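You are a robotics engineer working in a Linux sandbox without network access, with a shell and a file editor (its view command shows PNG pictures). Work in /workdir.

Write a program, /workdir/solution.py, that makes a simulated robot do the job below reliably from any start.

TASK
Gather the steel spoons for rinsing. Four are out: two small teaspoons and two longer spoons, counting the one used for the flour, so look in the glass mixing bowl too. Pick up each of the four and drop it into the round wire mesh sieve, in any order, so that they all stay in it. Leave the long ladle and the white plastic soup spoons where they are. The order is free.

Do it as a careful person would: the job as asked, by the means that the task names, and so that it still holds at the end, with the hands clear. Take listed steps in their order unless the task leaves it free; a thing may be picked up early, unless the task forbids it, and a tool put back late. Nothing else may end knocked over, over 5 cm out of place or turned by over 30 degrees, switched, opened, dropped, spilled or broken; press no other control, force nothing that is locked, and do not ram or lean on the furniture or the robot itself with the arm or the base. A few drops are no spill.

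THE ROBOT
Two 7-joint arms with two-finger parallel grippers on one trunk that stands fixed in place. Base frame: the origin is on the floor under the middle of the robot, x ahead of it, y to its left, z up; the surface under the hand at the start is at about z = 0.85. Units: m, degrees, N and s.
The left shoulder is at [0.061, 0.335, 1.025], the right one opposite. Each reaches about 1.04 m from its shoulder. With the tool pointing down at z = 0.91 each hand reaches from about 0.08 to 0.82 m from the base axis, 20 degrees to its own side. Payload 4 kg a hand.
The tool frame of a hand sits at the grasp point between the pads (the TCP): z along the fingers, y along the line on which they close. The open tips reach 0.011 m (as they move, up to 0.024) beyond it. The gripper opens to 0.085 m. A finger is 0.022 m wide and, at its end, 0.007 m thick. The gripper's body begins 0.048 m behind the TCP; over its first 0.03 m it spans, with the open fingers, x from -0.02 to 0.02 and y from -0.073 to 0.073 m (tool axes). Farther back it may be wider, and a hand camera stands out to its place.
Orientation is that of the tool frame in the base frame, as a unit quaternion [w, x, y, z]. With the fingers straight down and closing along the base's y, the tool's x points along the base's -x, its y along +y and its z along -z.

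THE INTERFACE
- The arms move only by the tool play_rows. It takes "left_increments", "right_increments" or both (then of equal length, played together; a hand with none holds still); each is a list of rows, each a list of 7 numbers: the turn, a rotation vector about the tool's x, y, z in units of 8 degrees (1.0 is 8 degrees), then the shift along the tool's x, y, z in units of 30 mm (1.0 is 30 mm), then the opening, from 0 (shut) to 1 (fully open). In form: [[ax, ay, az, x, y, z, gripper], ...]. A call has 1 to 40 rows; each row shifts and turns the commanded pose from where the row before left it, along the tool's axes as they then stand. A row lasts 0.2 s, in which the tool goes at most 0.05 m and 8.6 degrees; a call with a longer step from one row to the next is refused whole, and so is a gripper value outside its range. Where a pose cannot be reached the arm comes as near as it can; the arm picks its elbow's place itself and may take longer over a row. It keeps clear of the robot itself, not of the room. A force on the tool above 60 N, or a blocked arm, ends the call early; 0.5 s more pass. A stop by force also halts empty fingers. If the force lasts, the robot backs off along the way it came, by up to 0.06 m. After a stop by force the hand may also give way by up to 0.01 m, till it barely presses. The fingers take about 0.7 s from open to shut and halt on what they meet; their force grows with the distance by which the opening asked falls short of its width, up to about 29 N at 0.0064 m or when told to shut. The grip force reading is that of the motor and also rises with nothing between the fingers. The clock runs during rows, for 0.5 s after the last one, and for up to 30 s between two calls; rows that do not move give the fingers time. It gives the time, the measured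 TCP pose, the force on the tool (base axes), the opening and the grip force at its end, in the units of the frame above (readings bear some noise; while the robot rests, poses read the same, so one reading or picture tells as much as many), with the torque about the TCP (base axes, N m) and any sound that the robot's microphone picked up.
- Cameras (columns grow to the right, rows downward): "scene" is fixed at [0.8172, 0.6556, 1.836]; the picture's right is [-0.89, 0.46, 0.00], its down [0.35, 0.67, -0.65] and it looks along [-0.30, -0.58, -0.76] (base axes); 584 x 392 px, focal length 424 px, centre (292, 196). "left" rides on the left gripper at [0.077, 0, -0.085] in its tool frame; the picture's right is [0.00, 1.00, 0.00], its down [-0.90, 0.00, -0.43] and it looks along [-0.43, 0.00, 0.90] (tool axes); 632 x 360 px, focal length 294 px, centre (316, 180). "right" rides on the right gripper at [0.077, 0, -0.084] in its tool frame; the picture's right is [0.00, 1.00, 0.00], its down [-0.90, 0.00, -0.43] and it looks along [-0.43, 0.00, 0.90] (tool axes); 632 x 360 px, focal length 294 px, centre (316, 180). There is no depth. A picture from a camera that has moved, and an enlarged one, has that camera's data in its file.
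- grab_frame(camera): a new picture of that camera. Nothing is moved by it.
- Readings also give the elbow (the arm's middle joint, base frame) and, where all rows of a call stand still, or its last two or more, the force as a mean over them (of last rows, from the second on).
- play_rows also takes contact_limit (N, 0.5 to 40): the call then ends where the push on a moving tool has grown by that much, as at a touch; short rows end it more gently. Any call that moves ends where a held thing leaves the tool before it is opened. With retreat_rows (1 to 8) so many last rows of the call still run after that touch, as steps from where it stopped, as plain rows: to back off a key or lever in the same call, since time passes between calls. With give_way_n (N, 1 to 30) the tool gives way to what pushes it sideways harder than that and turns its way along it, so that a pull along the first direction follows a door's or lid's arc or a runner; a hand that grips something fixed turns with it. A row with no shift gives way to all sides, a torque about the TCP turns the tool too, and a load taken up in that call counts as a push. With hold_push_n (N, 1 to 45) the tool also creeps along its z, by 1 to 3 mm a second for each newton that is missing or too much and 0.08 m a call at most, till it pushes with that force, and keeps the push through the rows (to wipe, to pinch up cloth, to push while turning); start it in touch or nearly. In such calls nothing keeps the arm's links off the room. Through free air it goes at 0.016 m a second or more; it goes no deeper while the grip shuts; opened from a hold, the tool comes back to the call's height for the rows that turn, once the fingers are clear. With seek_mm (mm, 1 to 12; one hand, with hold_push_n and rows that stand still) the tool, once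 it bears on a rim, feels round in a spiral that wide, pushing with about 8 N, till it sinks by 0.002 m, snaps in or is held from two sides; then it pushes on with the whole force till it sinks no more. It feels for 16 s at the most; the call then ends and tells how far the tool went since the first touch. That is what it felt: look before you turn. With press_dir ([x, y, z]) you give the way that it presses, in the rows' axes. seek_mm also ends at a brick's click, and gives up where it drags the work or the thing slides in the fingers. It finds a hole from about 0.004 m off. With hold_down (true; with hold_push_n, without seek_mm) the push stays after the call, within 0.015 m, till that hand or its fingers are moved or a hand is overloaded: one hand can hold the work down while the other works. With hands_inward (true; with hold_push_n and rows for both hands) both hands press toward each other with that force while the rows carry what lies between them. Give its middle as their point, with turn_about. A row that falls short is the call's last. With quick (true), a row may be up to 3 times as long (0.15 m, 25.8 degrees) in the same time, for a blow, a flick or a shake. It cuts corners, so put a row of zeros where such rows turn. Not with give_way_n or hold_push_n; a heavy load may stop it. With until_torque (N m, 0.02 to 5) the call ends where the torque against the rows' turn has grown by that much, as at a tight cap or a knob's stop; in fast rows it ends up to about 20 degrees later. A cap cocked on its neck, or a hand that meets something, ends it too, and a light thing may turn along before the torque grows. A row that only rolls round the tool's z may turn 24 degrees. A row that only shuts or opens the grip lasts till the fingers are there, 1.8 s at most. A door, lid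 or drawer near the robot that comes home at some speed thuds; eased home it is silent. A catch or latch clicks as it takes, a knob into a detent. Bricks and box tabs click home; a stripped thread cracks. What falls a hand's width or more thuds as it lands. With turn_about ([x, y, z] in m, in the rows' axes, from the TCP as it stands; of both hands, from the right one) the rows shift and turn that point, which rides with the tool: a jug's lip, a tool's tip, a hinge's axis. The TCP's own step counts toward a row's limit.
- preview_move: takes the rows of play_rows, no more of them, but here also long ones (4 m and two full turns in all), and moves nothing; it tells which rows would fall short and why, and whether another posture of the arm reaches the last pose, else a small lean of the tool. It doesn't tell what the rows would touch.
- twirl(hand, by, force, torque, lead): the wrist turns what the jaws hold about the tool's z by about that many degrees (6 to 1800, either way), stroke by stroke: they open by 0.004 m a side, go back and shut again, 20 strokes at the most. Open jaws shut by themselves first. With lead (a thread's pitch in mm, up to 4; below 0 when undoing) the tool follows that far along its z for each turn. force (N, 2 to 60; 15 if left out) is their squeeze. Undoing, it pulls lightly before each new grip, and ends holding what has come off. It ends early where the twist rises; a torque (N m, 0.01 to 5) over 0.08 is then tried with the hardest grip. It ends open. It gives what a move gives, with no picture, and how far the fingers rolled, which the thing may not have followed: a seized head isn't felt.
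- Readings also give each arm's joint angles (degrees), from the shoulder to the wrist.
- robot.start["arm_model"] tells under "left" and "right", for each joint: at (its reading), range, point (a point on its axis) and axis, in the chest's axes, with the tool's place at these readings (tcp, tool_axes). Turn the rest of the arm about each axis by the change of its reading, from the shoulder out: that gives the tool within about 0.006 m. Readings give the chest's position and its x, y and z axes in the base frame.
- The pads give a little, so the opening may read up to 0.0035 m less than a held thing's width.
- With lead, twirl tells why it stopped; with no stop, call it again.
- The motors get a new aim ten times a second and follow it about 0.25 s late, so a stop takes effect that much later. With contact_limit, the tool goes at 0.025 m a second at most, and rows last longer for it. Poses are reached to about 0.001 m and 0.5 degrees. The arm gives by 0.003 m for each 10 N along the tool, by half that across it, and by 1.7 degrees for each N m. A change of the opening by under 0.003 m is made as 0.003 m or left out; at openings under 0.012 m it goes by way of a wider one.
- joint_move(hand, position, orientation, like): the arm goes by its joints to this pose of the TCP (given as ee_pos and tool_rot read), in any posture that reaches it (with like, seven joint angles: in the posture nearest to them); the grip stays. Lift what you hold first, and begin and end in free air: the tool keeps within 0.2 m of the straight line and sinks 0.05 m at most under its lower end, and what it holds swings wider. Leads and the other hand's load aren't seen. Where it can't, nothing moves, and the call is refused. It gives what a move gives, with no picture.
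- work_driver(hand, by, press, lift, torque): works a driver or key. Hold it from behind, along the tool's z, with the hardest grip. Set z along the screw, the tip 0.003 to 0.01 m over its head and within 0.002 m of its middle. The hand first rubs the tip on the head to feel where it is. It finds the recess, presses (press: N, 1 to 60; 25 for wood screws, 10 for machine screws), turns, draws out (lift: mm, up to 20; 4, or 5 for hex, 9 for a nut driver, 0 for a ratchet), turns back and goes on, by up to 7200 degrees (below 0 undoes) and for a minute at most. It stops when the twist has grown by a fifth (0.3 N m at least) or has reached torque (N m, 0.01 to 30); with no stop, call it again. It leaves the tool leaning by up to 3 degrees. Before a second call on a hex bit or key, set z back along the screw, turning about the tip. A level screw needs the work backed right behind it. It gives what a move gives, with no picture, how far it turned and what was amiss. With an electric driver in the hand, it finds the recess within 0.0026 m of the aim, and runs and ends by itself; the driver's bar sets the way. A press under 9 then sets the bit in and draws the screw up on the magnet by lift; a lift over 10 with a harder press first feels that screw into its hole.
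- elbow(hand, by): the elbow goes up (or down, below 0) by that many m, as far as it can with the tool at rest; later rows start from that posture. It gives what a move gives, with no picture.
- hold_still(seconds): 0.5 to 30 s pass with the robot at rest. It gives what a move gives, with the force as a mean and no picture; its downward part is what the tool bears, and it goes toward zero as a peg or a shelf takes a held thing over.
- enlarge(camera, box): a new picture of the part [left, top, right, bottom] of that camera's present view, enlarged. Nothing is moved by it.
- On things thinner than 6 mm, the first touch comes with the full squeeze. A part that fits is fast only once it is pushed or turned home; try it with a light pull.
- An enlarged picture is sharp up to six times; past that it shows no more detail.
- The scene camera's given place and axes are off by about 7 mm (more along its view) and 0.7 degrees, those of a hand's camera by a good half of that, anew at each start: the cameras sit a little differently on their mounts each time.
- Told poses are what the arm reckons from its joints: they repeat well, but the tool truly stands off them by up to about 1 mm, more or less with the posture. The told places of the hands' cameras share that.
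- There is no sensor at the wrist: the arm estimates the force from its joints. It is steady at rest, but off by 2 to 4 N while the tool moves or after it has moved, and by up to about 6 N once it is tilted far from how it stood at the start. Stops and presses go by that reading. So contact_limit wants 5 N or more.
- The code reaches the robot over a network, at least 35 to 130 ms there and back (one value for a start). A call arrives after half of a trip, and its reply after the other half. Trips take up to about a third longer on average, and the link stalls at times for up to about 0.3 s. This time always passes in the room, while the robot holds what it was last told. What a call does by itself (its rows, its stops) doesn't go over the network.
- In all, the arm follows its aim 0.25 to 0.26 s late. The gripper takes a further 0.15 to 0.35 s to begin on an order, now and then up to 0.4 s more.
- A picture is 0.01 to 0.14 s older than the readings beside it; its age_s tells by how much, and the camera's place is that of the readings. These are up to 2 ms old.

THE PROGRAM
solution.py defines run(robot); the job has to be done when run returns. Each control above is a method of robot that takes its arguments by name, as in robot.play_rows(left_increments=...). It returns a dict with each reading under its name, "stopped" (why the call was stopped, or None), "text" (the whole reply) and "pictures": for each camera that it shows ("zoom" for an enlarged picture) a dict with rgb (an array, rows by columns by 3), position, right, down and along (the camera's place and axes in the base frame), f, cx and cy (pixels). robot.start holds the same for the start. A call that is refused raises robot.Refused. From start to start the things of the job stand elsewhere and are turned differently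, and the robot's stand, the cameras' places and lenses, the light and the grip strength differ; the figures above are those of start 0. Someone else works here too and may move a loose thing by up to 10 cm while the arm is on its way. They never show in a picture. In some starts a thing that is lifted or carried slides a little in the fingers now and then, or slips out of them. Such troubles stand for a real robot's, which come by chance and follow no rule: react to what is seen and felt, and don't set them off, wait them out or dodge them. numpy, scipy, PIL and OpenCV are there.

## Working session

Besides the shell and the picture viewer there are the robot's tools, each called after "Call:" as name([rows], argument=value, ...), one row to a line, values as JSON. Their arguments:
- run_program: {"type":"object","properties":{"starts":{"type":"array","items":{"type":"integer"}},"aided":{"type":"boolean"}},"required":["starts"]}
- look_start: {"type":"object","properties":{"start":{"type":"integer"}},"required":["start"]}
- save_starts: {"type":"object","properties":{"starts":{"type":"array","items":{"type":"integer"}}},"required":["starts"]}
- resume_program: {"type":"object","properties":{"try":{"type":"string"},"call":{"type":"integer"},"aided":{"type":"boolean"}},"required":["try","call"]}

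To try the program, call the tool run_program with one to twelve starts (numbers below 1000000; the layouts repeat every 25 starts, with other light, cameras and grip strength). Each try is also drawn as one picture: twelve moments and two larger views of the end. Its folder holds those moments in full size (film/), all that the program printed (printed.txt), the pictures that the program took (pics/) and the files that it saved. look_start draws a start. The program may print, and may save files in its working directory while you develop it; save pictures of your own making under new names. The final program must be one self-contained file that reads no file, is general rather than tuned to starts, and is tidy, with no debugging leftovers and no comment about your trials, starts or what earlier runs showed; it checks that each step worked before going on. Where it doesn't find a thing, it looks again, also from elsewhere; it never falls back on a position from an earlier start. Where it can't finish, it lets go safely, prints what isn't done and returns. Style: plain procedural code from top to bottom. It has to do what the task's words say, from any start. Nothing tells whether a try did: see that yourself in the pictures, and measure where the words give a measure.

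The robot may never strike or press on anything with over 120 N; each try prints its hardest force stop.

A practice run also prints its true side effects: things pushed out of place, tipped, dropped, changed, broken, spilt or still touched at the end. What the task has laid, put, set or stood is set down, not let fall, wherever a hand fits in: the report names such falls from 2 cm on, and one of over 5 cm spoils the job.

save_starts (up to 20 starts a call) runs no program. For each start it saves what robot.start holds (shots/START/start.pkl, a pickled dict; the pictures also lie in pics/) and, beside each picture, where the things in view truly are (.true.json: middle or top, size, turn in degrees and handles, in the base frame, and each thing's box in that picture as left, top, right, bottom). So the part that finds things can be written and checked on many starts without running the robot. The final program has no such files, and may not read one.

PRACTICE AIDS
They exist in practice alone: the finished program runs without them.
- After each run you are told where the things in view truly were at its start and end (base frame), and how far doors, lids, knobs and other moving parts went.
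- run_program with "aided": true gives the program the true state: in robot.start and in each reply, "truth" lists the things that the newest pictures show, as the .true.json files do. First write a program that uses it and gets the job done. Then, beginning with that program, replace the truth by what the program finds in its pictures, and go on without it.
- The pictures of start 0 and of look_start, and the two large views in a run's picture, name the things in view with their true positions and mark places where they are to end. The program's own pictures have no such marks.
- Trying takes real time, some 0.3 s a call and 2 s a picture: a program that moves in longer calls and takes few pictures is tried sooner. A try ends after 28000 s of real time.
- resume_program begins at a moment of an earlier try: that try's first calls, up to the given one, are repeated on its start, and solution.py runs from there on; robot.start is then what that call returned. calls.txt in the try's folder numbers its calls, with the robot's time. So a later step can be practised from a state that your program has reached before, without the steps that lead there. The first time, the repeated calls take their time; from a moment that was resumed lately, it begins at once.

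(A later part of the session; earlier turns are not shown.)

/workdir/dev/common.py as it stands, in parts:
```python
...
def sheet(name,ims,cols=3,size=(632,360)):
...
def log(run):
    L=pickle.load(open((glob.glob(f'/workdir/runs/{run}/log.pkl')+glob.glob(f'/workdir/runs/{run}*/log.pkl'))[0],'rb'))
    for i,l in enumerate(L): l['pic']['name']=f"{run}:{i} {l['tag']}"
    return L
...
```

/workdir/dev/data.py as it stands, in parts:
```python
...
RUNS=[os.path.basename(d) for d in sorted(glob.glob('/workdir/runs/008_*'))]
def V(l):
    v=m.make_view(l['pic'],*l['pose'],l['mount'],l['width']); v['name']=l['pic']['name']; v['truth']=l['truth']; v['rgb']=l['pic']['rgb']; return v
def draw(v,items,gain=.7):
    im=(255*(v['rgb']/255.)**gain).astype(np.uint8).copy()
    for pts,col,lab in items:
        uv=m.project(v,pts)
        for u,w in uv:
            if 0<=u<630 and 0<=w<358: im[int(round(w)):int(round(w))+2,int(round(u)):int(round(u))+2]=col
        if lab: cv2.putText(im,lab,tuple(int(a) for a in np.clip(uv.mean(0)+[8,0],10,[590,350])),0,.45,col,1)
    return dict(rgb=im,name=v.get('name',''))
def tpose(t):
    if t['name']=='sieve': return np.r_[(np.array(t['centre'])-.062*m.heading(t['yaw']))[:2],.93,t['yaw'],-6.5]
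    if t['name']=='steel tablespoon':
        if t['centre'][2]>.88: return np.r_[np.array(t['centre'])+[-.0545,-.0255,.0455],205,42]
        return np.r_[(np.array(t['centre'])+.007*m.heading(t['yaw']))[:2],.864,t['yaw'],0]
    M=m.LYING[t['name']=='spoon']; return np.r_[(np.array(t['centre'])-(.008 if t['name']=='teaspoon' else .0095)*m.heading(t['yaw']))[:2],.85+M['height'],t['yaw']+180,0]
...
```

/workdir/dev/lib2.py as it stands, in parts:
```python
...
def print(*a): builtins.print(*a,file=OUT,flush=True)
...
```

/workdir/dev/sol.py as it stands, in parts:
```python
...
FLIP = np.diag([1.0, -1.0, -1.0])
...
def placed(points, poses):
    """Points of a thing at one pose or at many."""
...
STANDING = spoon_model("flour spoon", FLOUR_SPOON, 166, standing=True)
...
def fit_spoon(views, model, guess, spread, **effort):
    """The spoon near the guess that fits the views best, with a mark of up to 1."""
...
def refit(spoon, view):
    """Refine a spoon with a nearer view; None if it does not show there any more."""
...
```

```bash
cd /workdir; cut -c1-200 runs/009_start20/trace.txt | sed -n '/find_sieve/,/look_in_bowl/p' | grep -v "set_fingers 1.000\|fit_in_hand" | head -120
```

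```text
  = find_sieve [0.3779 -0.1017 0.9316 270.1 -6.7]
  = outside_sieve (<teaspoon [0.5709 0.1129 0.8593 179.1 0.0] 1.00>, <teaspoon [0.3642 0.1796 0.8593 187.7 0.0] 0.99>, <long spoon [0.3505 0.4393 0.8628 119.5 0.0] 0.99>)
> look_over
    l travel [0.5502 0.0732 1.0800] 179 w 0.0851 t 60.4  
    look 6 tea[0.373, 0.178, 0.857]8/0 sie[0.379, -0.167, 0.896]-90/0 tea[0.58, 0.11, 0.857]0/0 spo[0.356, 0.427, 0.859]-61/0 ste[0.818, -0.217, 0.905]-152/20
  = outside_sieve (<teaspoon [0.5732 0.1086 0.8593 180.1 0.0] 0.98>)
  = look_over <teaspoon [0.5732 0.1086 0.8593 180.1 0.0] 0.98>
> pick_up
  = choose_grip (0.000, 0, 0)
    l set_fingers 0.270  w 0.0237 t 63.9  
    l move [0.5732 0.1086 0.9755] -180 w 0.0237 t 65.4  
    look 7 tea[0.373, 0.178, 0.857]8/0 sie[0.379, -0.167, 0.896]-90/0 tea[0.58, 0.11, 0.857]0/0 spo[0.356, 0.427, 0.859]-61/0 ste[0.818, -0.217, 0.905]-152/20
  = refit <teaspoon [0.5731 0.1096 0.8593 179.6 0.0] 0.95>
    l move [0.5731 0.1096 0.9055] 180 w 0.0237 t 67.0  
    look 8 tea[0.373, 0.178, 0.857]8/0 sie[0.379, -0.167, 0.896]-90/0 tea[0.63, 0.113, 0.857]0/0 spo[0.356, 0.427, 0.859]-61/0 ste[0.818, -0.217, 0.905]-152/20
  = refit None
  = pick_up None
    l move [0.5731 0.1096 0.9455] 180 w 0.0237 t 68.5  
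    l move [0.5731 0.1096 1.0800] 180 w 0.0237 t 70.2  
  = fetch False
> look_over
    l travel [0.5515 0.1532 1.0800] 179 w 0.0237 t 71.6  
    look 9 tea[0.373, 0.178, 0.857]8/0 sie[0.379, -0.167, 0.896]-90/0 tea[0.63, 0.113, 0.857]0/0 spo[0.356, 0.427, 0.859]-61/0 ste[0.818, -0.217, 0.905]-152/20
  = outside_sieve (<teaspoon [0.6235 0.1117 0.8593 180.4 0.0] 0.99>)
  = look_over <teaspoon [0.6235 0.1117 0.8593 180.4 0.0] 0.99>
> pick_up
  = choose_grip (-0.012, 0, 0)
    l travel [0.6355 0.1118 1.0800] -180 w 0.0851 t 76.7  
    l set_fingers 0.270  w 0.0237 t 78.3  
    l move [0.6355 0.1118 0.9757] -180 w 0.0237 t 79.7  
    look 10 tea[0.373, 0.178, 0.857]8/0 sie[0.379, -0.167, 0.896]-90/0 tea[0.63, 0.113, 0.857]0/0 spo[0.356, 0.427, 0.859]-61/0 ste[0.818, -0.217, 0.905]-152/20
  = refit <teaspoon [0.6230 0.1125 0.8593 180.3 0.0] 0.96>
    l move [0.6350 0.1126 0.9057] -180 w 0.0237 t 81.2  
    look 11 tea[0.373, 0.178, 0.857]8/0 sie[0.379, -0.167, 0.896]-90/0 tea[0.63, 0.113, 0.857]0/0 spo[0.356, 0.427, 0.859]-61/0 ste[0.818, -0.217, 0.905]-152/20
  = refit <teaspoon [0.6230 0.1127 0.8593 179.6 0.0] 0.85>
    l move [0.6350 0.1126 0.8757] 180 w 0.0237 t 83.0  FAIL at [0.6354 0.1131 0.9036] stopped in row 1 (left hand): the force on the tool changed by as much as was asked; the commanded pose now lies o
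  = pick_up None
    l move [0.6352 0.1132 0.9436] -180 w 0.0237 t 84.0  
    l move [0.6352 0.1132 1.0800] -180 w 0.0237 t 85.5  
  = fetch False
> look_over
    l travel [0.5502 0.0732 1.0800] 179 w 0.0237 t 86.7  
    look 12 tea[0.373, 0.178, 0.857]8/0 sie[0.379, -0.167, 0.896]-90/0 tea[0.63, 0.113, 0.857]0/0 spo[0.356, 0.427, 0.859]-61/0 ste[0.818, -0.217, 0.905]-152/20
  = outside_sieve (<teaspoon [0.6239 0.1119 0.8593 180.1 0.0] 0.95>)
  = look_over <teaspoon [0.6239 0.1119 0.8593 180.1 0.0] 0.95>
> pick_up
  = choose_grip (0.006, 0, 0)
    l set_fingers 0.270  w 0.0233 t 91.9  
    l move [0.6179 0.1118 0.9755] -180 w 0.0233 t 93.5  
    look 13 tea[0.373, 0.178, 0.857]8/0 sie[0.379, -0.167, 0.896]-90/0 tea[0.63, 0.113, 0.857]0/0 spo[0.356, 0.427, 0.859]-61/0 ste[0.818, -0.217, 0.905]-152/20
  = refit <teaspoon [0.6234 0.1121 0.8593 180.1 0.0] 0.92>
    l move [0.6174 0.1121 0.9055] -180 w 0.0233 t 95.1  
    look 14 tea[0.373, 0.178, 0.857]8/0 sie[0.379, -0.167, 0.896]-90/0 tea[0.63, 0.113, 0.857]0/0 spo[0.356, 0.427, 0.859]-61/0 ste[0.818, -0.217, 0.905]-152/20
  = refit <teaspoon [0.6220 0.1126 0.8593 179.8 0.0] 0.92>
    l move [0.6160 0.1126 0.8755] 180 w 0.0233 t 97.4  
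    l set_fingers 0.000  w 0.007 t 98.6  
  = pick_up [-0.0060 0.0000 -0.0162 0.0 0.0]
> lift
    l move [0.6160 0.1126 0.9305] 180 w 0.007 t 99.8  
    look 15 tea[0.373, 0.178, 0.857]8/0 sie[0.379, -0.167, 0.896]-90/0 tea[0.63, 0.112, 0.912]-1/1 spo[0.356, 0.427, 0.859]-61/0 ste[0.818, -0.217, 0.905]-152/20
    l move [0.6160 0.1126 1.0290] 180 w 0.007 t 101.4  
    look 16 tea[0.373, 0.178, 0.857]8/0 sie[0.379, -0.167, 0.896]-90/0 tea[0.63, 0.113, 1.011]-1/1 spo[0.356, 0.427, 0.859]-61/0 ste[0.818, -0.217, 0.905]-152/20
  = lift [-0.0060 0.0000 -0.0162 0.0 0.0]
> lower_into_sieve
  = choose_drop -84.038
    l move [0.3809 -0.1312 1.0700] -84 w 0.007 t 105.8  
    look 17 tea[0.373, 0.178, 0.857]8/0 sie[0.379, -0.167, 0.896]-90/0 tea[0.381, -0.134, 1.047]96/41 spo[0.356, 0.427, 0.859]-61/0 ste[0.818, -0.217, 0.905]-152/20
  = follow [0.3802 -0.1044 0.9316 270.0 -6.7] 0.74 
    l move [0.3833 -0.1338 1.0200] -84 w 0.007 t 107.5  
    look 18 tea[0.373, 0.178, 0.857]8/0 sie[0.379, -0.167, 0.896]-90/0 tea[0.384, -0.137, 0.997]96/41 spo[0.356, 0.427, 0.859]-61/0 ste[0.818, -0.217, 0.905]-152/20
  = follow [0.3792 -0.1047 0.9316 270.0 -6.7] 0.77 
    l move [0.3823 -0.1341 0.9550] -84 w 0.0067 t 109.1  
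    look 19 tea[0.373, 0.178, 0.857]8/0 sie[0.379, -0.167, 0.896]-90/0 tea[0.383, -0.14, 0.933]96/44 spo[0.356, 0.427, 0.859]-61/0 ste[0.818, -0.217, 0.905]-152/20
  = follow [0.3786 -0.1046 0.9316 270.3 -6.7] 0.86 
  = lower_into_sieve True
    l set_fingers 0.350  w 0.03 t 110.8  
    l move [0.3823 -0.1341 1.1100] -84 w 0.03 t 113.1  
  = fetch True
> look_over
    l travel [0.3497 0.1373 1.0800] -172 w 0.03 t 119.2  
    look 20 tea[0.373, 0.178, 0.857]8/0 sie[0.381, -0.179, 0.889]-90/15 tea[0.387, -0.171, 0.896]95/28 spo[0.356, 0.427, 0.859]-61/0 ste[0.818, -0.217, 0.905]-152/20
  = outside_sieve (<teaspoon [0.3660 0.1759 0.8593 188.5 0.0] 0.97>, <long spoon [0.3519 0.4333 0.8628 119.9 0.0] 0.76>)
  = look_over <teaspoon [0.3660 0.1759 0.8593 188.5 0.0] 0.97>
> pick_up
  = choose_grip (0.000, 0, 0)
    l set_fingers 0.270  w 0.0226 t 123.8  
    l move [0.3660 0.1759 0.9755] -171 w 0.0226 t 125.2  
    look 21 tea[0.373, 0.178, 0.857]8/0 sie[0.381, -0.179, 0.889]-90/15 tea[0.387, -0.171, 0.896]95/28 spo[0.356, 0.427, 0.859]-61/0 ste[0.818, -0.217, 0.905]-152/20
  = refit <teaspoon [0.3660 0.1767 0.8593 187.8 0.0] 0.94>
    l move [0.3660 0.1767 0.9055] -172 w 0.0226 t 126.7  
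    look 22 tea[0.373, 0.178, 0.857]8/0 sie[0.381, -0.179, 0.889]-90/15 tea[0.387, -0.171, 0.896]95/28 spo[0.356, 0.427, 0.859]-61/0 ste[0.818, -0.217, 0.905]-152/20
  = refit <teaspoon [0.3660 0.1765 0.8593 188.3 0.0] 0.86>
    l move [0.3660 0.1765 0.8755] -172 w 0.0226 t 129.0  
    l set_fingers 0.000  w 0.0067 t 130.5  
  = pick_up [0.0000 0.0000 -0.0162 0.0 0.0]
> lift
    l move [0.3660 0.1765 0.9305] -172 w 0.0067 t 131.6  
    look 23 tea[0.374, 0.178, 0.913]8/0 sie[0.381, -0.179, 0.889]-90/15 tea[0.387, -0.171, 0.896]95/28 spo[0.356, 0.427, 0.859]-61/0 ste[0.818, -0.217, 0.905]-152/20
    l move [0.3660 0.1765 1.0290] -172 w 0.0067 t 133.4  
    look 24 tea[0.373, 0.178, 1.01]9/5 sie[0.381, -0.179, 0.889]-90/15 tea[0.387, -0.171, 0.896]95/28 spo[0.356, 0.427, 0.859]-61/0 ste[0.818, -0.217, 0.905]-152/20
  = lift [0.0000 0.0000 -0.0162 0.0 0.0]
> lower_into_sieve
  = choose_drop -39.154
    l move [0.3977 -0.1202 1.0666] -39 w 0.0067 t 138.6  
    look 25 tea[0.403, -0.125, 1.047]141/40 sie[0.381, -0.179, 0.889]-90/15 tea[0.387, -0.171, 0.896]95/28 spo[0.356, 0.427, 0.859]-61/0 ste[0.818, -0.217, 0.905]-152/20
  = follow [0.3805 -0.1090 0.9316 271.6 -6.7] 0.42 FAIL
  = lower_into_sieve False
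    l move [0.3977 -0.1202 1.1400] -39 w 0.0067 t 140.1  
> refind_sieve
    l travel [0.3986 -0.1046 1.2000] -54 w 0.0067 t 143.5  
    look 26 tea[0.398, -0.103, 1.179]126/16 sie[0.381, -0.179, 0.889]-90/15 tea[0.387, -0.171, 0.896]95/28 spo[0.356, 0.427, 0.859]-61/0 ste[0.818, -0.217, 0.905]-152/20
    l travel [0.4186 -0.0046 1.2000] -54 w 0.0067 t 145.2  
    look 27 tea[0.418, -0.003, 1.18]126/16 sie[0.381, -0.179, 0.889]-90/15 tea[0.387, -0.171, 0.896]95/28 spo[0.356, 0.427, 0.859]-61/0 ste[0.818, -0.217, 0.905]-152/20
  = find_sieve [0.3837 -0.1254 0.9333 269.1 -19.9]
  = refind_sieve True
> lower_into_sieve
  = choose_drop -39.975
    l move [0.4026 -0.1412 1.0683] -40 w 0.0067 t 148.6  
    look 28 tea[0.408, -0.146, 1.049]140/40 sie[0.381, -0.179, 0.889]-90/15 tea[0.387, -0.171, 0.896]95/28 spo[0.356, 0.427, 0.859]-61/0 ste[0.818, -0.217, 0.905]-152/20
  = follow [0.3835 -0.1254 0.9333 269.3 -19.9] 0.72 
```

```bash
cd /workdir; cat > dev/t17.py <<'EOF'
from data import *
L=log('009_start24')
sheet('a',[L[i]['pic'] for i in (33,34,35,38,39,40,41,43,46)],3,(560,319))
EOF
python dev/t17.py; ls runs/009_start24/film; grep -n "spil" -r runs/*/printed.txt runs/009_start24/calls.txt | head
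```

```text
00_0s.png
01_18s.png
02_33s.png
03_72s.png
04_84s.png
05_99s.png
06_112s.png
07_135s.png
08_159s.png
09_186s.png
10_210s.png
11_225s.png
```

View /workdir/out/a.png

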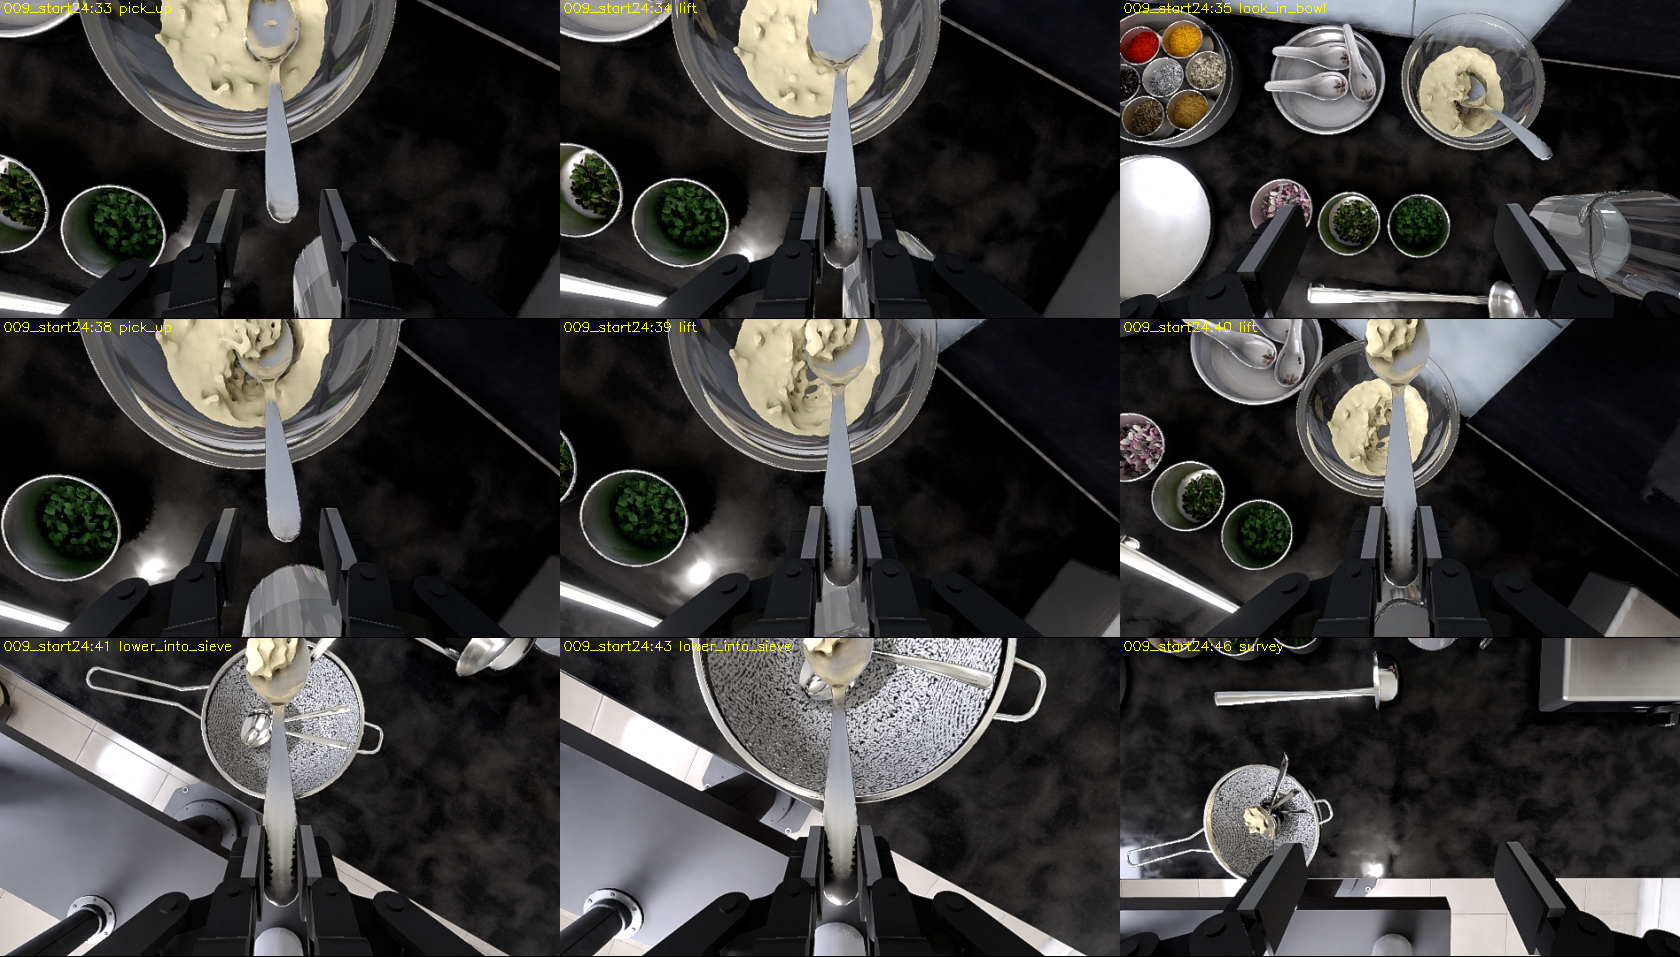

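```bash
cd /workdir; cat > dev/t18.py <<'EOF'
from data import *
D=[]
for run in RUNS:
    if run.endswith('24'): continue
    L=log(run); i=[i for i,l in enumerate(L) if l['tag']=='near flour'][0]
    vs=[V(L[j]) for j in (i-3,i-2,i-1,i)]; tp=tpose([t for t in vs[0]['truth'] if t['name']=='steel tablespoon'][0])
    sp=m.fit_spoon(vs,m.STANDING,tp,[.004,.004,.004,3,5]); sp=m.refit(dict(sp,views=vs[:3]),vs[3])
    p,R=L[i]['pose']; p=p+.035*R[:,2]
    o,a=(m.placed(np.array([[0,0,0],[1,0,0]]),sp['pose'])-p)@R@m.FLIP; a=a-o
    held=np.array([o[0],0,o[2],180,np.degrees(np.arctan2(a[2],abs(a[0])))])
    l=L[i+2]; v=V(l); v=dict(v,position=m.FLIP@l['mount'],axes=m.FLIP@l['pose'][1].T@v['axes'])
    tl=[[t['tilt'] for t in L[j]['truth'] if t['name']=='steel tablespoon'][0] for j in (i,i+1)]
    print(run,sp['pose'][2:].round(4),held.round(4),tl); D.append((v,held,vs))
pickle.dump(D,open('/tmp/held.pkl','wb'))
ims=[draw(v,[(m.placed(m.STANDING['whole'][0],h),(255,0,0),'')]) for v,h,_ in D[:3]]+[draw(vs[k],[(m.placed(m.STANDING['whole'][0],m.fit_spoon(vs,m.STANDING,tpose([t for t in vs[0]['truth'] if t['name']=='steel tablespoon'][0]),[.004,.004,.004,3,5])['pose']),(255,0,0),'')]) for _,_,vs in D[:3] for k in (2,)]
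for im in ims: im['rgb']=cv2.resize(im['rgb'][:330,216:416],None,fx=1.4,fy=1.4)
sheet('a',ims,6,(280,462))
EOF
python dev/t18.py
```

```text
008_start1 [  0.9503 206.947   43.0069] [ 1.90000e-03  0.00000e+00 -7.70000e-03  1.80000e+02  5.90288e+01] [20, 21]
008_start10 [  0.9508 207.1676  43.5409] [ 3.50000e-03  0.00000e+00 -7.20000e-03  1.80000e+02  5.35692e+01] [20, 21]
008_start11 [  0.9507 206.2292  41.664 ] [ 2.40000e-03  0.00000e+00 -7.50000e-03  1.80000e+02  5.14295e+01] [20, 21]
008_start13 [  0.9497 205.6965  41.9527] [ 1.00000e-03  0.00000e+00 -7.90000e-03  1.80000e+02  5.18301e+01] [20, 21]
008_start14 [  0.9514 207.4381  42.7468] [ 1.70000e-03  0.00000e+00 -7.20000e-03  1.80000e+02  5.27762e+01] [20, 21]
008_start15 [  0.9503 206.0279  44.3174] [ 1.10000e-03  0.00000e+00 -7.90000e-03  1.80000e+02  5.43074e+01] [20, 20]
008_start16 [  0.9509 207.0676  42.5271] [ 2.00000e-03  0.00000e+00 -6.60000e-03  1.80000e+02  5.26955e+01] [20, 21]
008_start19 [  0.9501 205.4743  39.9809] [ 3.00000e-03  0.00000e+00 -8.10000e-03  1.80000e+02  5.71138e+01] [20, 20]
008_start23 [  0.9488 205.1082  40.3301] [ 1.2000e-03  0.0000e+00 -9.4000e-03  1.8000e+02  5.7507e+01] [20, 20]
008_start4 [  0.9508 205.4648  42.2145] [ 9.00000e-04  0.00000e+00 -7.90000e-03  1.80000e+02  5.25436e+01] [20, 21]
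008_start7 [  0.9505 207.1834  43.1108] [ 1.80000e-03  0.00000e+00 -7.40000e-03  1.80000e+02  5.32737e+01] [20, 21]
```

View /workdir/out/a.png

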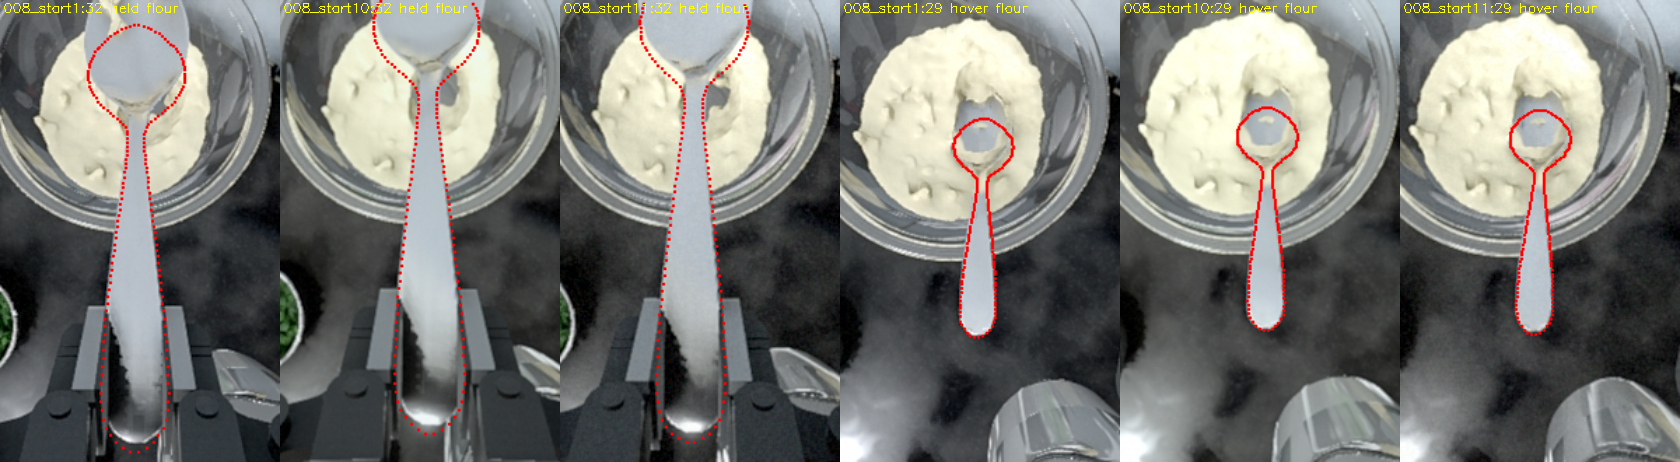

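```bash
cd /workdir; ls; ls dev runs; wc -l dev/sol.py; sed -n 1,400p dev/sol.py
```

```text
__pycache__
dev
out
pics
runs
shots
solution.py
start0
dev:
aided1.py
aided2.py
build.sh
common.py
data.py
debug.py
f1.py
f2.py
lib0.py
lib1.py
lib2.py
m1.py
m2.py
mk.py
moved.py
s1.py
s2.py
sol.py
t1.py
t10.py
t11.py
t12.py
t13.py
t14.py
t15.py
t16.py
t17.py
t18.py
t2.py
t3.py
t4.py
t5.py
t6.py
t7.py
t8.py
t9.py
tr.py
v1.py
vis.py

runs:
003_start0
004_start0
005_start0
006_start0
007_start1
007_start10
007_start11
007_start12
007_start15
007_start3
007_start5
007_start6
008_start1
008_start10
008_start11
008_start13
008_start14
008_start15
008_start16
008_start19
008_start23
008_start24
008_start4
008_start7
009_start2
009_start20
009_start24
788 dev/sol.py
"""Gather the four steel spoons into the wire sieve.

The spoons and the sieve are found by fitting their outlines to the pictures of the hand
cameras. A pose is [x, y, z, yaw, pitch] (m, degrees); the x axis of a thing runs along its
handle and rises by the pitch.
"""
import itertools

import cv2
import numpy as np
from scipy.spatial.transform import Rotation

UP = np.array([0.0, 0.0, 1.0])
FLIP = np.diag([1.0, -1.0, -1.0])
COUNTER = 0.85
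SPOON_COUNT = 4

SIDE = {"left": 1, "right": -1}
SHOULDER = {hand: np.array([0.061, 0.335 * side, 1.025]) for hand, side in SIDE.items()}
UPPER_ARM, FOREARM, HAND_LENGTH = 0.4208, 0.3143, 0.31
CAMERA_MOUNT = np.array([0.0767, 0.0, -0.0845])
FINGER_TIP = 0.024
TRAVEL_HEIGHT = COUNTER + 0.23
CARRY_HEIGHT = COUNTER + 0.155

# The nearly shut gripper in tool axes: (z, half x, half y), and two boxes on it as (middle, half size).
HULL = np.array([(-0.13, 0.045, 0.045), (-0.09, 0.035, 0.066), (-0.069, 0.02, 0.068), (-0.05, 0.02, 0.06),
                 (-0.024, 0.02, 0.04), (-0.012, 0.012, 0.029), (FINGER_TIP, 0.011, 0.022)])
FITTINGS = [((0.08, 0, -0.1), (0.025, 0.022, 0.027)), ((-0.05, 0, -0.103), (0.017, 0.035, 0.025))]

# Half outlines in mm, as (length from the bowl's tip, half width, height when lying).
PLAIN_SPOON = np.array([
    (0, 0, 9), (1.2, 4.5, 9), (4, 8, 9), (10, 11.8, 9.5), (17, 14.2, 9), (25, 14.5, 9), (34, 13.3, 9),
    (39, 10.5, 10), (45, 3.4, 11), (50, 2.8, 12.5), (59, 2.7, 13), (70, 3.4, 11), (84, 4, 8),
    (98, 4.5, 5), (112, 4.8, 2.5), (126, 5, 1.5), (134, 5, 2), (138.5, 3.3, 2), (140, 0, 2)])
FLOUR_SPOON = np.array([
    (0, 0, 16), (1.5, 5, 16), (6, 11, 15), (14, 17, 14), (24, 21, 13.5), (34, 22, 13), (46, 20.5, 13),
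    (56, 16, 13), (64, 10, 13), (70, 5, 13), (76, 3.3, 13.5), (86, 3.2, 14), (100, 4.2, 14),
    (125, 6.5, 12), (155, 8.9, 9.5), (175, 9.4, 6), (182, 8.4, 4.3), (187, 4.5, 2), (189, 0, 1.5)])

# The sieve, from the middle of its rim: wires in mm, the rest in m and degrees.
SIEVE_HANDLE = np.array([(92, 18, 0), (120, 9.5, 0), (226, 12, 0), (233, 9, 0), (237, 0, 0)])
SIEVE_HOOK = np.array([(-109, 0, 0), (-109, 8, 0), (-104, 13.5, 0), (-92, 15, 0)])
RIM_RADIUS, RIM_HEIGHT, RIM_PITCH = 0.0905, COUNTER + 0.08, -6.5
STANDING_HEIGHT, STANDING_PITCH = COUNTER + 0.1, 42.0

# Places from which the counter is surveyed, as (hand, x, y, tilt).
SURVEY = [("right", 0.60, -0.15, 35), ("right", 0.50, -0.05, 15), ("right", 0.40, -0.28, 20),
          ("left", 0.42, 0.45, 20), ("left", 0.55, 0.25, 25), ("left", 0.38, 0.15, 15)]
SURVEY_SHIFTS = [(0, 0), (0.03, -0.07), (-0.04, 0.07), (0.06, 0.04), (-0.02, -0.12), (0.02, 0.12)]


# ---------------------------------------------------------------- geometry

def wrap(degrees):
    return (degrees + 180) % 360 - 180


def heading(degrees):
    a = np.radians(degrees)
    return np.stack([np.cos(a), np.sin(a), 0 * a], -1)


def azimuth(vector):
    return np.degrees(np.arctan2(vector[1], vector[0]))


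def turn(vector):
    return Rotation.from_rotvec(vector, degrees=True).as_matrix()


def apart(a, b):
    """Distance over the counter."""
    return np.linalg.norm(np.asarray(a)[..., :2] - np.asarray(b)[..., :2], axis=-1)


def placed(points, poses):
    """Points of a thing at one pose or at many."""
    poses = np.asarray(poses, float)
    ahead, pitch = heading(poses[..., 3]), np.radians(poses[..., 4:5])
    axes = np.stack([ahead * np.cos(pitch) + UP * np.sin(pitch), heading(poses[..., 3] + 90),
                     UP * np.cos(pitch) - ahead * np.sin(pitch)], -2)
    return points @ axes + poses[..., None, :3]


def counter_grid(step, height):
    x, y = np.meshgrid(np.arange(0.1, 1.0, step), np.arange(-0.65, 0.75, step), indexing="ij")
    return np.stack([x, y, np.full_like(x, height)], -1)


def traced(half, count):
    """Evenly spaced points (m) on both sides of a half outline, and their outward normals."""
    run = np.r_[0, np.cumsum(np.linalg.norm(np.diff(half, axis=0), axis=1))]
    line = np.stack([np.interp(np.linspace(0, run[-1], count + 1), run, c) for c in half.T], 1) / 1000
    points, normals = (line[1:] + line[:-1]) / 2, np.cross(UP, np.diff(line, axis=0))
    normals /= np.linalg.norm(normals, axis=1, keepdims=True)
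    return np.r_[points, points * [1, -1, 1]], np.r_[normals, normals * [1, -1, 1]]


def spoon_model(name, half, grip, standing=False):
    """A spoon's outline about the place where it is gripped.

    Its parts are the bowl, the shaft and the end of the handle. Of a spoon that stands in the
    mixing bowl only the piece beyond the rim shows clearly: its two sides and its end.
    """
    height = np.interp(grip, half[:, 0], half[:, 2])
    half = half - [grip, 0, height]
    edge, out = whole = traced(half, 90 if standing else 40)
    along = (edge[:, 0] * 1000 + grip) / np.ptp(half[:, 0])
    if standing:
        edge, out, along = (values[along > 0.74] for values in (edge, out, along))
    parts = [edge[:, 1] > 0, edge[:, 1] < 0] if standing else [along < 0.32, along > 0.36]
    return dict(name=name, standing=standing, height=height / 1000, spine=half * [1, 0, 1] / 1000,
                whole=whole, edge=edge, out=out, parts=parts + [along > 0.975])


LYING = [spoon_model("teaspoon", PLAIN_SPOON, 78), spoon_model("long spoon", PLAIN_SPOON * 1.35, 104),
         spoon_model("flour spoon", FLOUR_SPOON, 102)]
STANDING = spoon_model("flour spoon", FLOUR_SPOON, 166, standing=True)
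RING = heading(np.arange(0, 360, 6.0))
WIRES, WIRE_SIDES = (np.concatenate(pair) for pair in zip(traced(SIEVE_HANDLE, 16), traced(SIEVE_HOOK, 4)))
SIEVE_BODY = np.concatenate([WIRES] + [RING * RIM_RADIUS * np.sqrt(1 - (depth / 0.082) ** 2) - depth * UP
                                       for depth in (0, 0.015, 0.03, 0.045, 0.06)])


# ---------------------------------------------------------------- pictures

def project(view, points):
    seen = (points - view["position"]) @ view["axes"]
    return seen[..., :2] / np.maximum(seen[..., 2:], 0.01) * view["f"] + view["centre"]


def sample(view, layer, points):
    """The layer's values where the points appear; NaN where they are out of sight."""
    pixels = project(view, points).astype(np.float32).reshape(-1, 2)
    padded = np.concatenate([pixels, np.zeros((-len(pixels) % 1024, 2), np.float32)])
    values = cv2.remap(view[layer], padded.reshape(-1, 1024, 2), None, cv2.INTER_LINEAR, borderValue=np.nan)
    return values.ravel()[:len(pixels)].reshape(points.shape[:-1])


def contrast(view, bright, dark, layer="light"):
    return np.tanh((sample(view, layer, bright) - sample(view, "light", dark)) / 0.5)


def pixel_size(view, pose):
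    return np.linalg.norm(pose[:3] - view["position"]) / view["f"]


def search(score, guess, spread, first=1200, rounds=9):
    """Maximise a score by a shrinking random search round the guess or guesses."""
    rng = np.random.default_rng(0)
    pool = np.atleast_2d(np.array(guess, float))
    for i in range(rounds):
        count, reach = (first, 1.0) if i == 0 else (250, 0.4 * 0.62 ** (i - 1))
        steps = rng.uniform(-1, 1, (count, len(spread))) * spread * reach
        trial = np.concatenate([pool, pool[rng.integers(len(pool), size=count)] + steps])
        pool = trial[np.argsort(-score(trial))[:max(4, 24 - 3 * i)]]
    return pool[0]


def plain_view(picture, position):
    return dict(position=position, f=picture["f"], centre=np.array([picture["cx"], picture["cy"]]) - 0.5,
                axes=np.stack([picture["right"], picture["down"], picture["along"]], 1),
                light=np.log(np.asarray(picture["rgb"], np.float32).mean(2) + 20))


def camera_mount(picture, tcp, rot):
    """Where the camera truly sits on the hand, from the bright edges of the open finger pads."""
    view = plain_view(picture, tcp + rot @ CAMERA_MOUNT)
    (y0, y1), (z0, z1), e = (0.0442, 0.0495), (-0.0264, 0.0083), 0.0005
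    long_edges = [((y + d, z), (y - d, z)) for z in np.linspace(z0 + 0.002, z1 - 0.002, 14)
                  for y, d in ((y0, e), (y1, -e))]
    short_edges = [((y, z + d), (y, z - d)) for y in np.linspace(y0 + 0.001, y1 - 0.001, 5)
                   for z, d in ((z0, e), (z1, -2 * e))]
    pairs = np.array([[(0.011, side * y, z) for y, z in pair] for pair in long_edges + short_edges
                      for side in (1, -1)])
    signed = np.arange(len(pairs)) < 2 * len(long_edges)

    def score(shifts):
        points = (pairs - shifts[:, None, None]) @ rot.T + tcp
        marks = np.nan_to_num(contrast(view, points[:, :, 0], points[:, :, 1]))
        return np.where(signed, marks, abs(marks)).mean(1)

    return CAMERA_MOUNT + search(score, np.zeros(3), [0.009, 0.009, 0.015], first=4000)


def make_view(picture, tcp, rot, mount, width):
    """A picture as layers of brightness, grain and yellowness, with the gripper blanked out."""
    view = plain_view(picture, tcp + rot @ mount)
    rgb, light = np.asarray(picture["rgb"], np.float32), view["light"]
    gripper = np.zeros(light.shape, np.uint8)
    w, tip = width / 2, FINGER_TIP - 0.012 * (width / 0.085) ** 2.5
    finger = [(w, tip), (w + 0.009, tip), (w + 0.014, tip - 0.04), (w, tip - 0.04)]
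    links = [(w + 0.002, tip - 0.04), (w + 0.02, tip - 0.037), (0.072, -0.04), (0.072, -0.06), (0.6 * w, -0.06)]
    for side, (depth, part) in itertools.product((1, -1), ((0.012, finger), (0.017, links))):
        corners = np.array([(x, side * y, z) for x in (-depth, depth) for y, z in part]) @ rot.T + tcp
        cv2.fillConvexPoly(gripper, cv2.convexHull(project(view, corners).round().astype(np.int32)), 1)
    yellow = np.log((rgb[..., :2].min(2) + 20) / (rgb[..., 2] + 20))
    layers = dict(light=light, peak=cv2.dilate(light, np.ones((3, 3))),
                  grain=cv2.medianBlur(cv2.blur(abs(light - cv2.GaussianBlur(light, (0, 0), 1.5)), (3, 3)), 5),
                  yellow=yellow - np.median(yellow[light > np.median(light)]))
    for name, layer in layers.items():
        view[name] = np.where(gripper, np.nan, layer).astype(np.float32)
    return view


# ---------------------------------------------------------------- finding spoons

def spoon_edges(view, model, poses, near):
    """For each outline point, how much brighter it is inside than outside."""
    pixel, edge, out = pixel_size(view, near), model["edge"], model["out"]
    inside = np.fmax(*[sample(view, "light", placed(edge - out * depth, poses))
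                       for depth in (0.5 * pixel, 0.5 * pixel + 0.0009)])
    outside = sample(view, "light", placed(edge + out * (0.0006 + 1.2 * pixel), poses))
    return np.nan_to_num(np.tanh((inside - outside) / 0.5))


def loose_edges(view, model, poses):
    """The same with some millimetres of slack, on every third point."""
    edge, out = model["edge"], model["out"]
    kept = (np.arange(len(edge)) % 3 == 0) | model["parts"][-1]
    inside = edge - out * np.clip(abs(edge[:, 1:2]), 0.003, 0.004)
    marks = np.nan_to_num(contrast(view, placed(inside[kept], poses), placed((edge + 0.006 * out)[kept], poses),
                                   "peak"))
    return likeness(marks, [part[kept] for part in model["parts"]])


def likeness(marks, parts):
    """High only where all parts of the outline match."""
    first, second, end = (marks[..., part].mean(-1) for part in parts)
    return 0.45 * marks.mean(-1) + 0.4 * np.minimum(first, second) + 0.15 * end


def fit_spoon(views, model, guess, spread, **effort):
    """The spoon near the guess that fits the views best, with a mark of up to 1."""
    near = np.atleast_2d(guess)[0]

    def score(poses):
        return np.mean([likeness(spoon_edges(view, model, poses, near), model["parts"]) for view in views], 0)

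    pose = search(score, guess, spread, **effort)
    return dict(model=model, pose=pose, mark=score(pose), views=views)


def distinct(spoons):
    """Keep the best of all the sightings that lie on the same streak."""
    kept = []
    for spoon in sorted(spoons, key=lambda s: -s["mark"]):
        if all(apart(spoon["pose"], placed(other["model"]["whole"][0], other["pose"])).min() > 0.012 for other in kept):
            kept.append(spoon)
    return kept


def spot_lying(view):
    """Try every kind of spoon, in every direction, on each thin bright streak of the counter."""
    cells = counter_grid(0.002, COUNTER + 0.011)
    light = sample(view, "peak", cells)
    thin = cv2.morphologyEx(np.nan_to_num(light, nan=9), cv2.MORPH_TOPHAT,
                            cv2.getStructuringElement(cv2.MORPH_ELLIPSE, (13, 13)))
    thin = cv2.GaussianBlur(thin * np.isfinite(light), (0, 0), 1.2)
    crest = (thin > 0.3) & (thin > cv2.dilate(thin, np.ones((3, 3))) - 0.06)
    seeds = cells[crest & (np.indices(thin.shape).sum(0) % 2 == 0)]
    if not len(seeds):
        return []
    found = []
    for model in LYING:
        poses = np.array([[x, y, COUNTER + model["height"], yaw, 0] for x, y, _ in seeds for yaw in range(0, 360, 6)])
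        marks = np.concatenate([loose_edges(view, model, part) for part in np.array_split(poses, len(poses) // 5000 + 1)])
        for _ in range(8):
            if marks.max() < 0.35:
                break
            guess = poses[marks.argmax()]
            marks[apart(poses, guess) < 0.025] = 0
            found.append(fit_spoon([view], model, guess, [0.006, 0.006, 0, 5, 0], first=400, rounds=5))
    return found


def find_mixing_bowl(views):
    """The middle of the pale yellow batter; None if there is none."""
    cells, covers = counter_grid(0.004, COUNTER + 0.02), []
    for view in views:
        yellow, light = sample(view, "yellow", cells), sample(view, "light", cells)
        batter = (yellow > 0.1) & (yellow < 0.6) & (light > 4.5)
        covers.append(cv2.GaussianBlur(batter.astype(np.float32), (0, 0), 7))
    cover = np.max(covers, 0)
    return cells.reshape(-1, 3)[cover.argmax()] if cover.max() > 0.55 else None


def spot_standing(views, bowl):
    """The best match for a handle that rises out of the mixing bowl in any direction."""
    poses = np.array([[*(bowl + reach * heading(way))[:2], STANDING_HEIGHT, way + skew, STANDING_PITCH]
                      for way in np.arange(0, 360, 1.5) for reach in np.arange(0.085, 0.135, 0.004)
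                      for skew in range(-30, 31, 10)])
    marks, found = sum(loose_edges(view, STANDING, poses) for view in views), []
    for _ in range(3):
        guess = poses[marks.argmax()]
        marks[apart(poses, guess) < 0.02] = -np.inf
        found.append(fit_spoon(views, STANDING, guess, [0.008, 0.008, 0.01, 8, 4]))
    return max(found, key=lambda spoon: spoon["mark"])


def fit_in_hand(job, hand, view, model, held):
    """The held spoon's pose in the tool's upright axes: as it was, unless the view shows it has slid."""
    view = dict(view, position=FLIP @ job["mount"][hand], axes=FLIP @ measured(job, hand)[1].T @ view["axes"])
    edge, out = model["whole"]
    free = placed(edge, held)[:, 0] > 0.014
    edge, out = edge[free], out[free]

    def score(poses):
        rim, inside, outside = (placed(edge + offset * out, poses) for offset in (-0.0002, -0.0008, 0.0007))
        bright = np.fmax(contrast(view, rim, outside), contrast(view, inside, outside))
        batter = np.tanh((sample(view, "yellow", outside) - sample(view, "yellow", inside)) / 0.15)
        marks = np.maximum(bright, batter)
        return np.nansum(marks, -1) / np.maximum(np.isfinite(marks).sum(-1), 0.7 * len(edge))

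    same = search(score, held, [0.002, 0.0015, 0.002, 2, 2], first=600, rounds=6)
    slid = search(score, same, [0.01, 0.001, 0.006, 2, 40], first=4000)
    return slid if score(slid) > max(0.35, 1.45 * score(same)) else held


# ---------------------------------------------------------------- finding the sieve

def sieve_edges(view, poses, near, slack=0.0):
    """Marks along the rim's outer edge and along the wires; NaN where out of sight."""
    gap = max(0.001, 1.2 * pixel_size(view, near)) + slack
    layer = "peak" if slack else "light"
    rim = contrast(view, placed(RING * (RIM_RADIUS - gap), poses), placed(RING * (RIM_RADIUS + gap), poses), layer)
    wires = [contrast(view, placed(WIRES, poses), placed(WIRES + side * (gap + 0.002) * WIRE_SIDES, poses), layer)
             for side in (1, -1)]
    return rim, np.minimum(*wires)


def fit_sieve(views, guess, spread, slack=0.0):
    """The best pose, and how well what can be seen of the rim and of the wires matches there."""
    near = np.atleast_2d(guess)[0]
    pose = search(lambda poses: sum(np.nan_to_num(marks).mean(-1) for view in views
                                    for marks in sieve_edges(view, poses, near, slack)), guess, spread, rounds=7)
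    rim, wires = (np.concatenate(marks) for marks in zip(*[sieve_edges(view, pose, pose) for view in views]))
    return pose, np.nansum(rim) / max(15, np.isfinite(rim).sum()), np.nansum(wires) / max(10, np.isfinite(wires).sum())


def find_sieve(views):
    """A bright ring round a grainy inside, with a wire handle; None if there is none."""
    cells = counter_grid(0.008, RIM_HEIGHT).reshape(-1, 1, 3)
    ring, marks = RING[::3], 0
    for view in views:
        rim = contrast(view, cells + 0.078 * ring, cells + 0.104 * ring, "peak")
        mesh = np.minimum(sample(view, "grain", cells + 0.06 * ring) / 0.04, 1)
        marks = marks + np.nan_to_num(rim).mean(1) + np.nan_to_num(mesh - 0.5).mean(1)
    fits = []
    for _ in range(4):
        middle = cells[marks.argmax(), 0]
        marks[apart(cells[:, 0], middle) < 0.06] = -np.inf
        guesses = [[*middle, yaw, RIM_PITCH] for yaw in range(0, 360, 10)]
        rough = fit_sieve(views, guesses, [0.012, 0.012, 0, 5, 0], slack=0.004)[0]
        fits.append(fit_sieve(views, rough, [0.01, 0.01, 0.003, 4, 10]))
    pose, rim, wires = max(fits, key=lambda fit: fit[1] + fit[2])
    return pose if rim > 0.35 and wires > 0.15 else None


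# ---------------------------------------------------------------- moving

def measured(job, hand):
    w, x, y, z = job["reading"][hand + "_tool_rot"]
    return np.array(job["reading"][hand + "_ee_pos"]), Rotation.from_quat([x, y, z, w]).as_matrix()


def finger_gap(job, hand):
    return job["reading"][hand + "_gripper_width"]


def holding(job, hand):
    return job["opening"][hand] == 0 and finger_gap(job, hand) > 0.001


def tool(yaw, tilt=0, roll=0):
    """Fingers down with the camera toward yaw; a tilt points them toward the camera's side."""
    return turn(yaw * UP) @ turn([0, -tilt, 0]) @ turn([roll, 0, 0]) @ FLIP


def yaw_and_lean(rot):
    axis = np.cross(-UP, rot[:, 2])
    lean = axis / max(np.linalg.norm(axis), 1e-9) * np.degrees(np.arccos(np.clip(-rot[2, 2], -1, 1)))
    return azimuth((turn(-lean) @ rot)[:, 0]), lean


def wrist(hand, position, rot):
    """The wrist's place as seen from the shoulder."""
    return position - HAND_LENGTH * rot[:, 2] - SHOULDER[hand]


def within_reach(hand, position, rot):
    """Lean the tool just so far that the wrist is neither too near the shoulder nor too far from it."""
    axis = np.cross(rot[:, 2], position - SHOULDER[hand])
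    for _ in range(120):
        span = np.linalg.norm(wrist(hand, position, rot))
        if 0.262 <= span <= 0.712:
            break
        rot = turn(axis / np.linalg.norm(axis) * (0.5 if span > 0.5 else -0.5)) @ rot
    return rot
```

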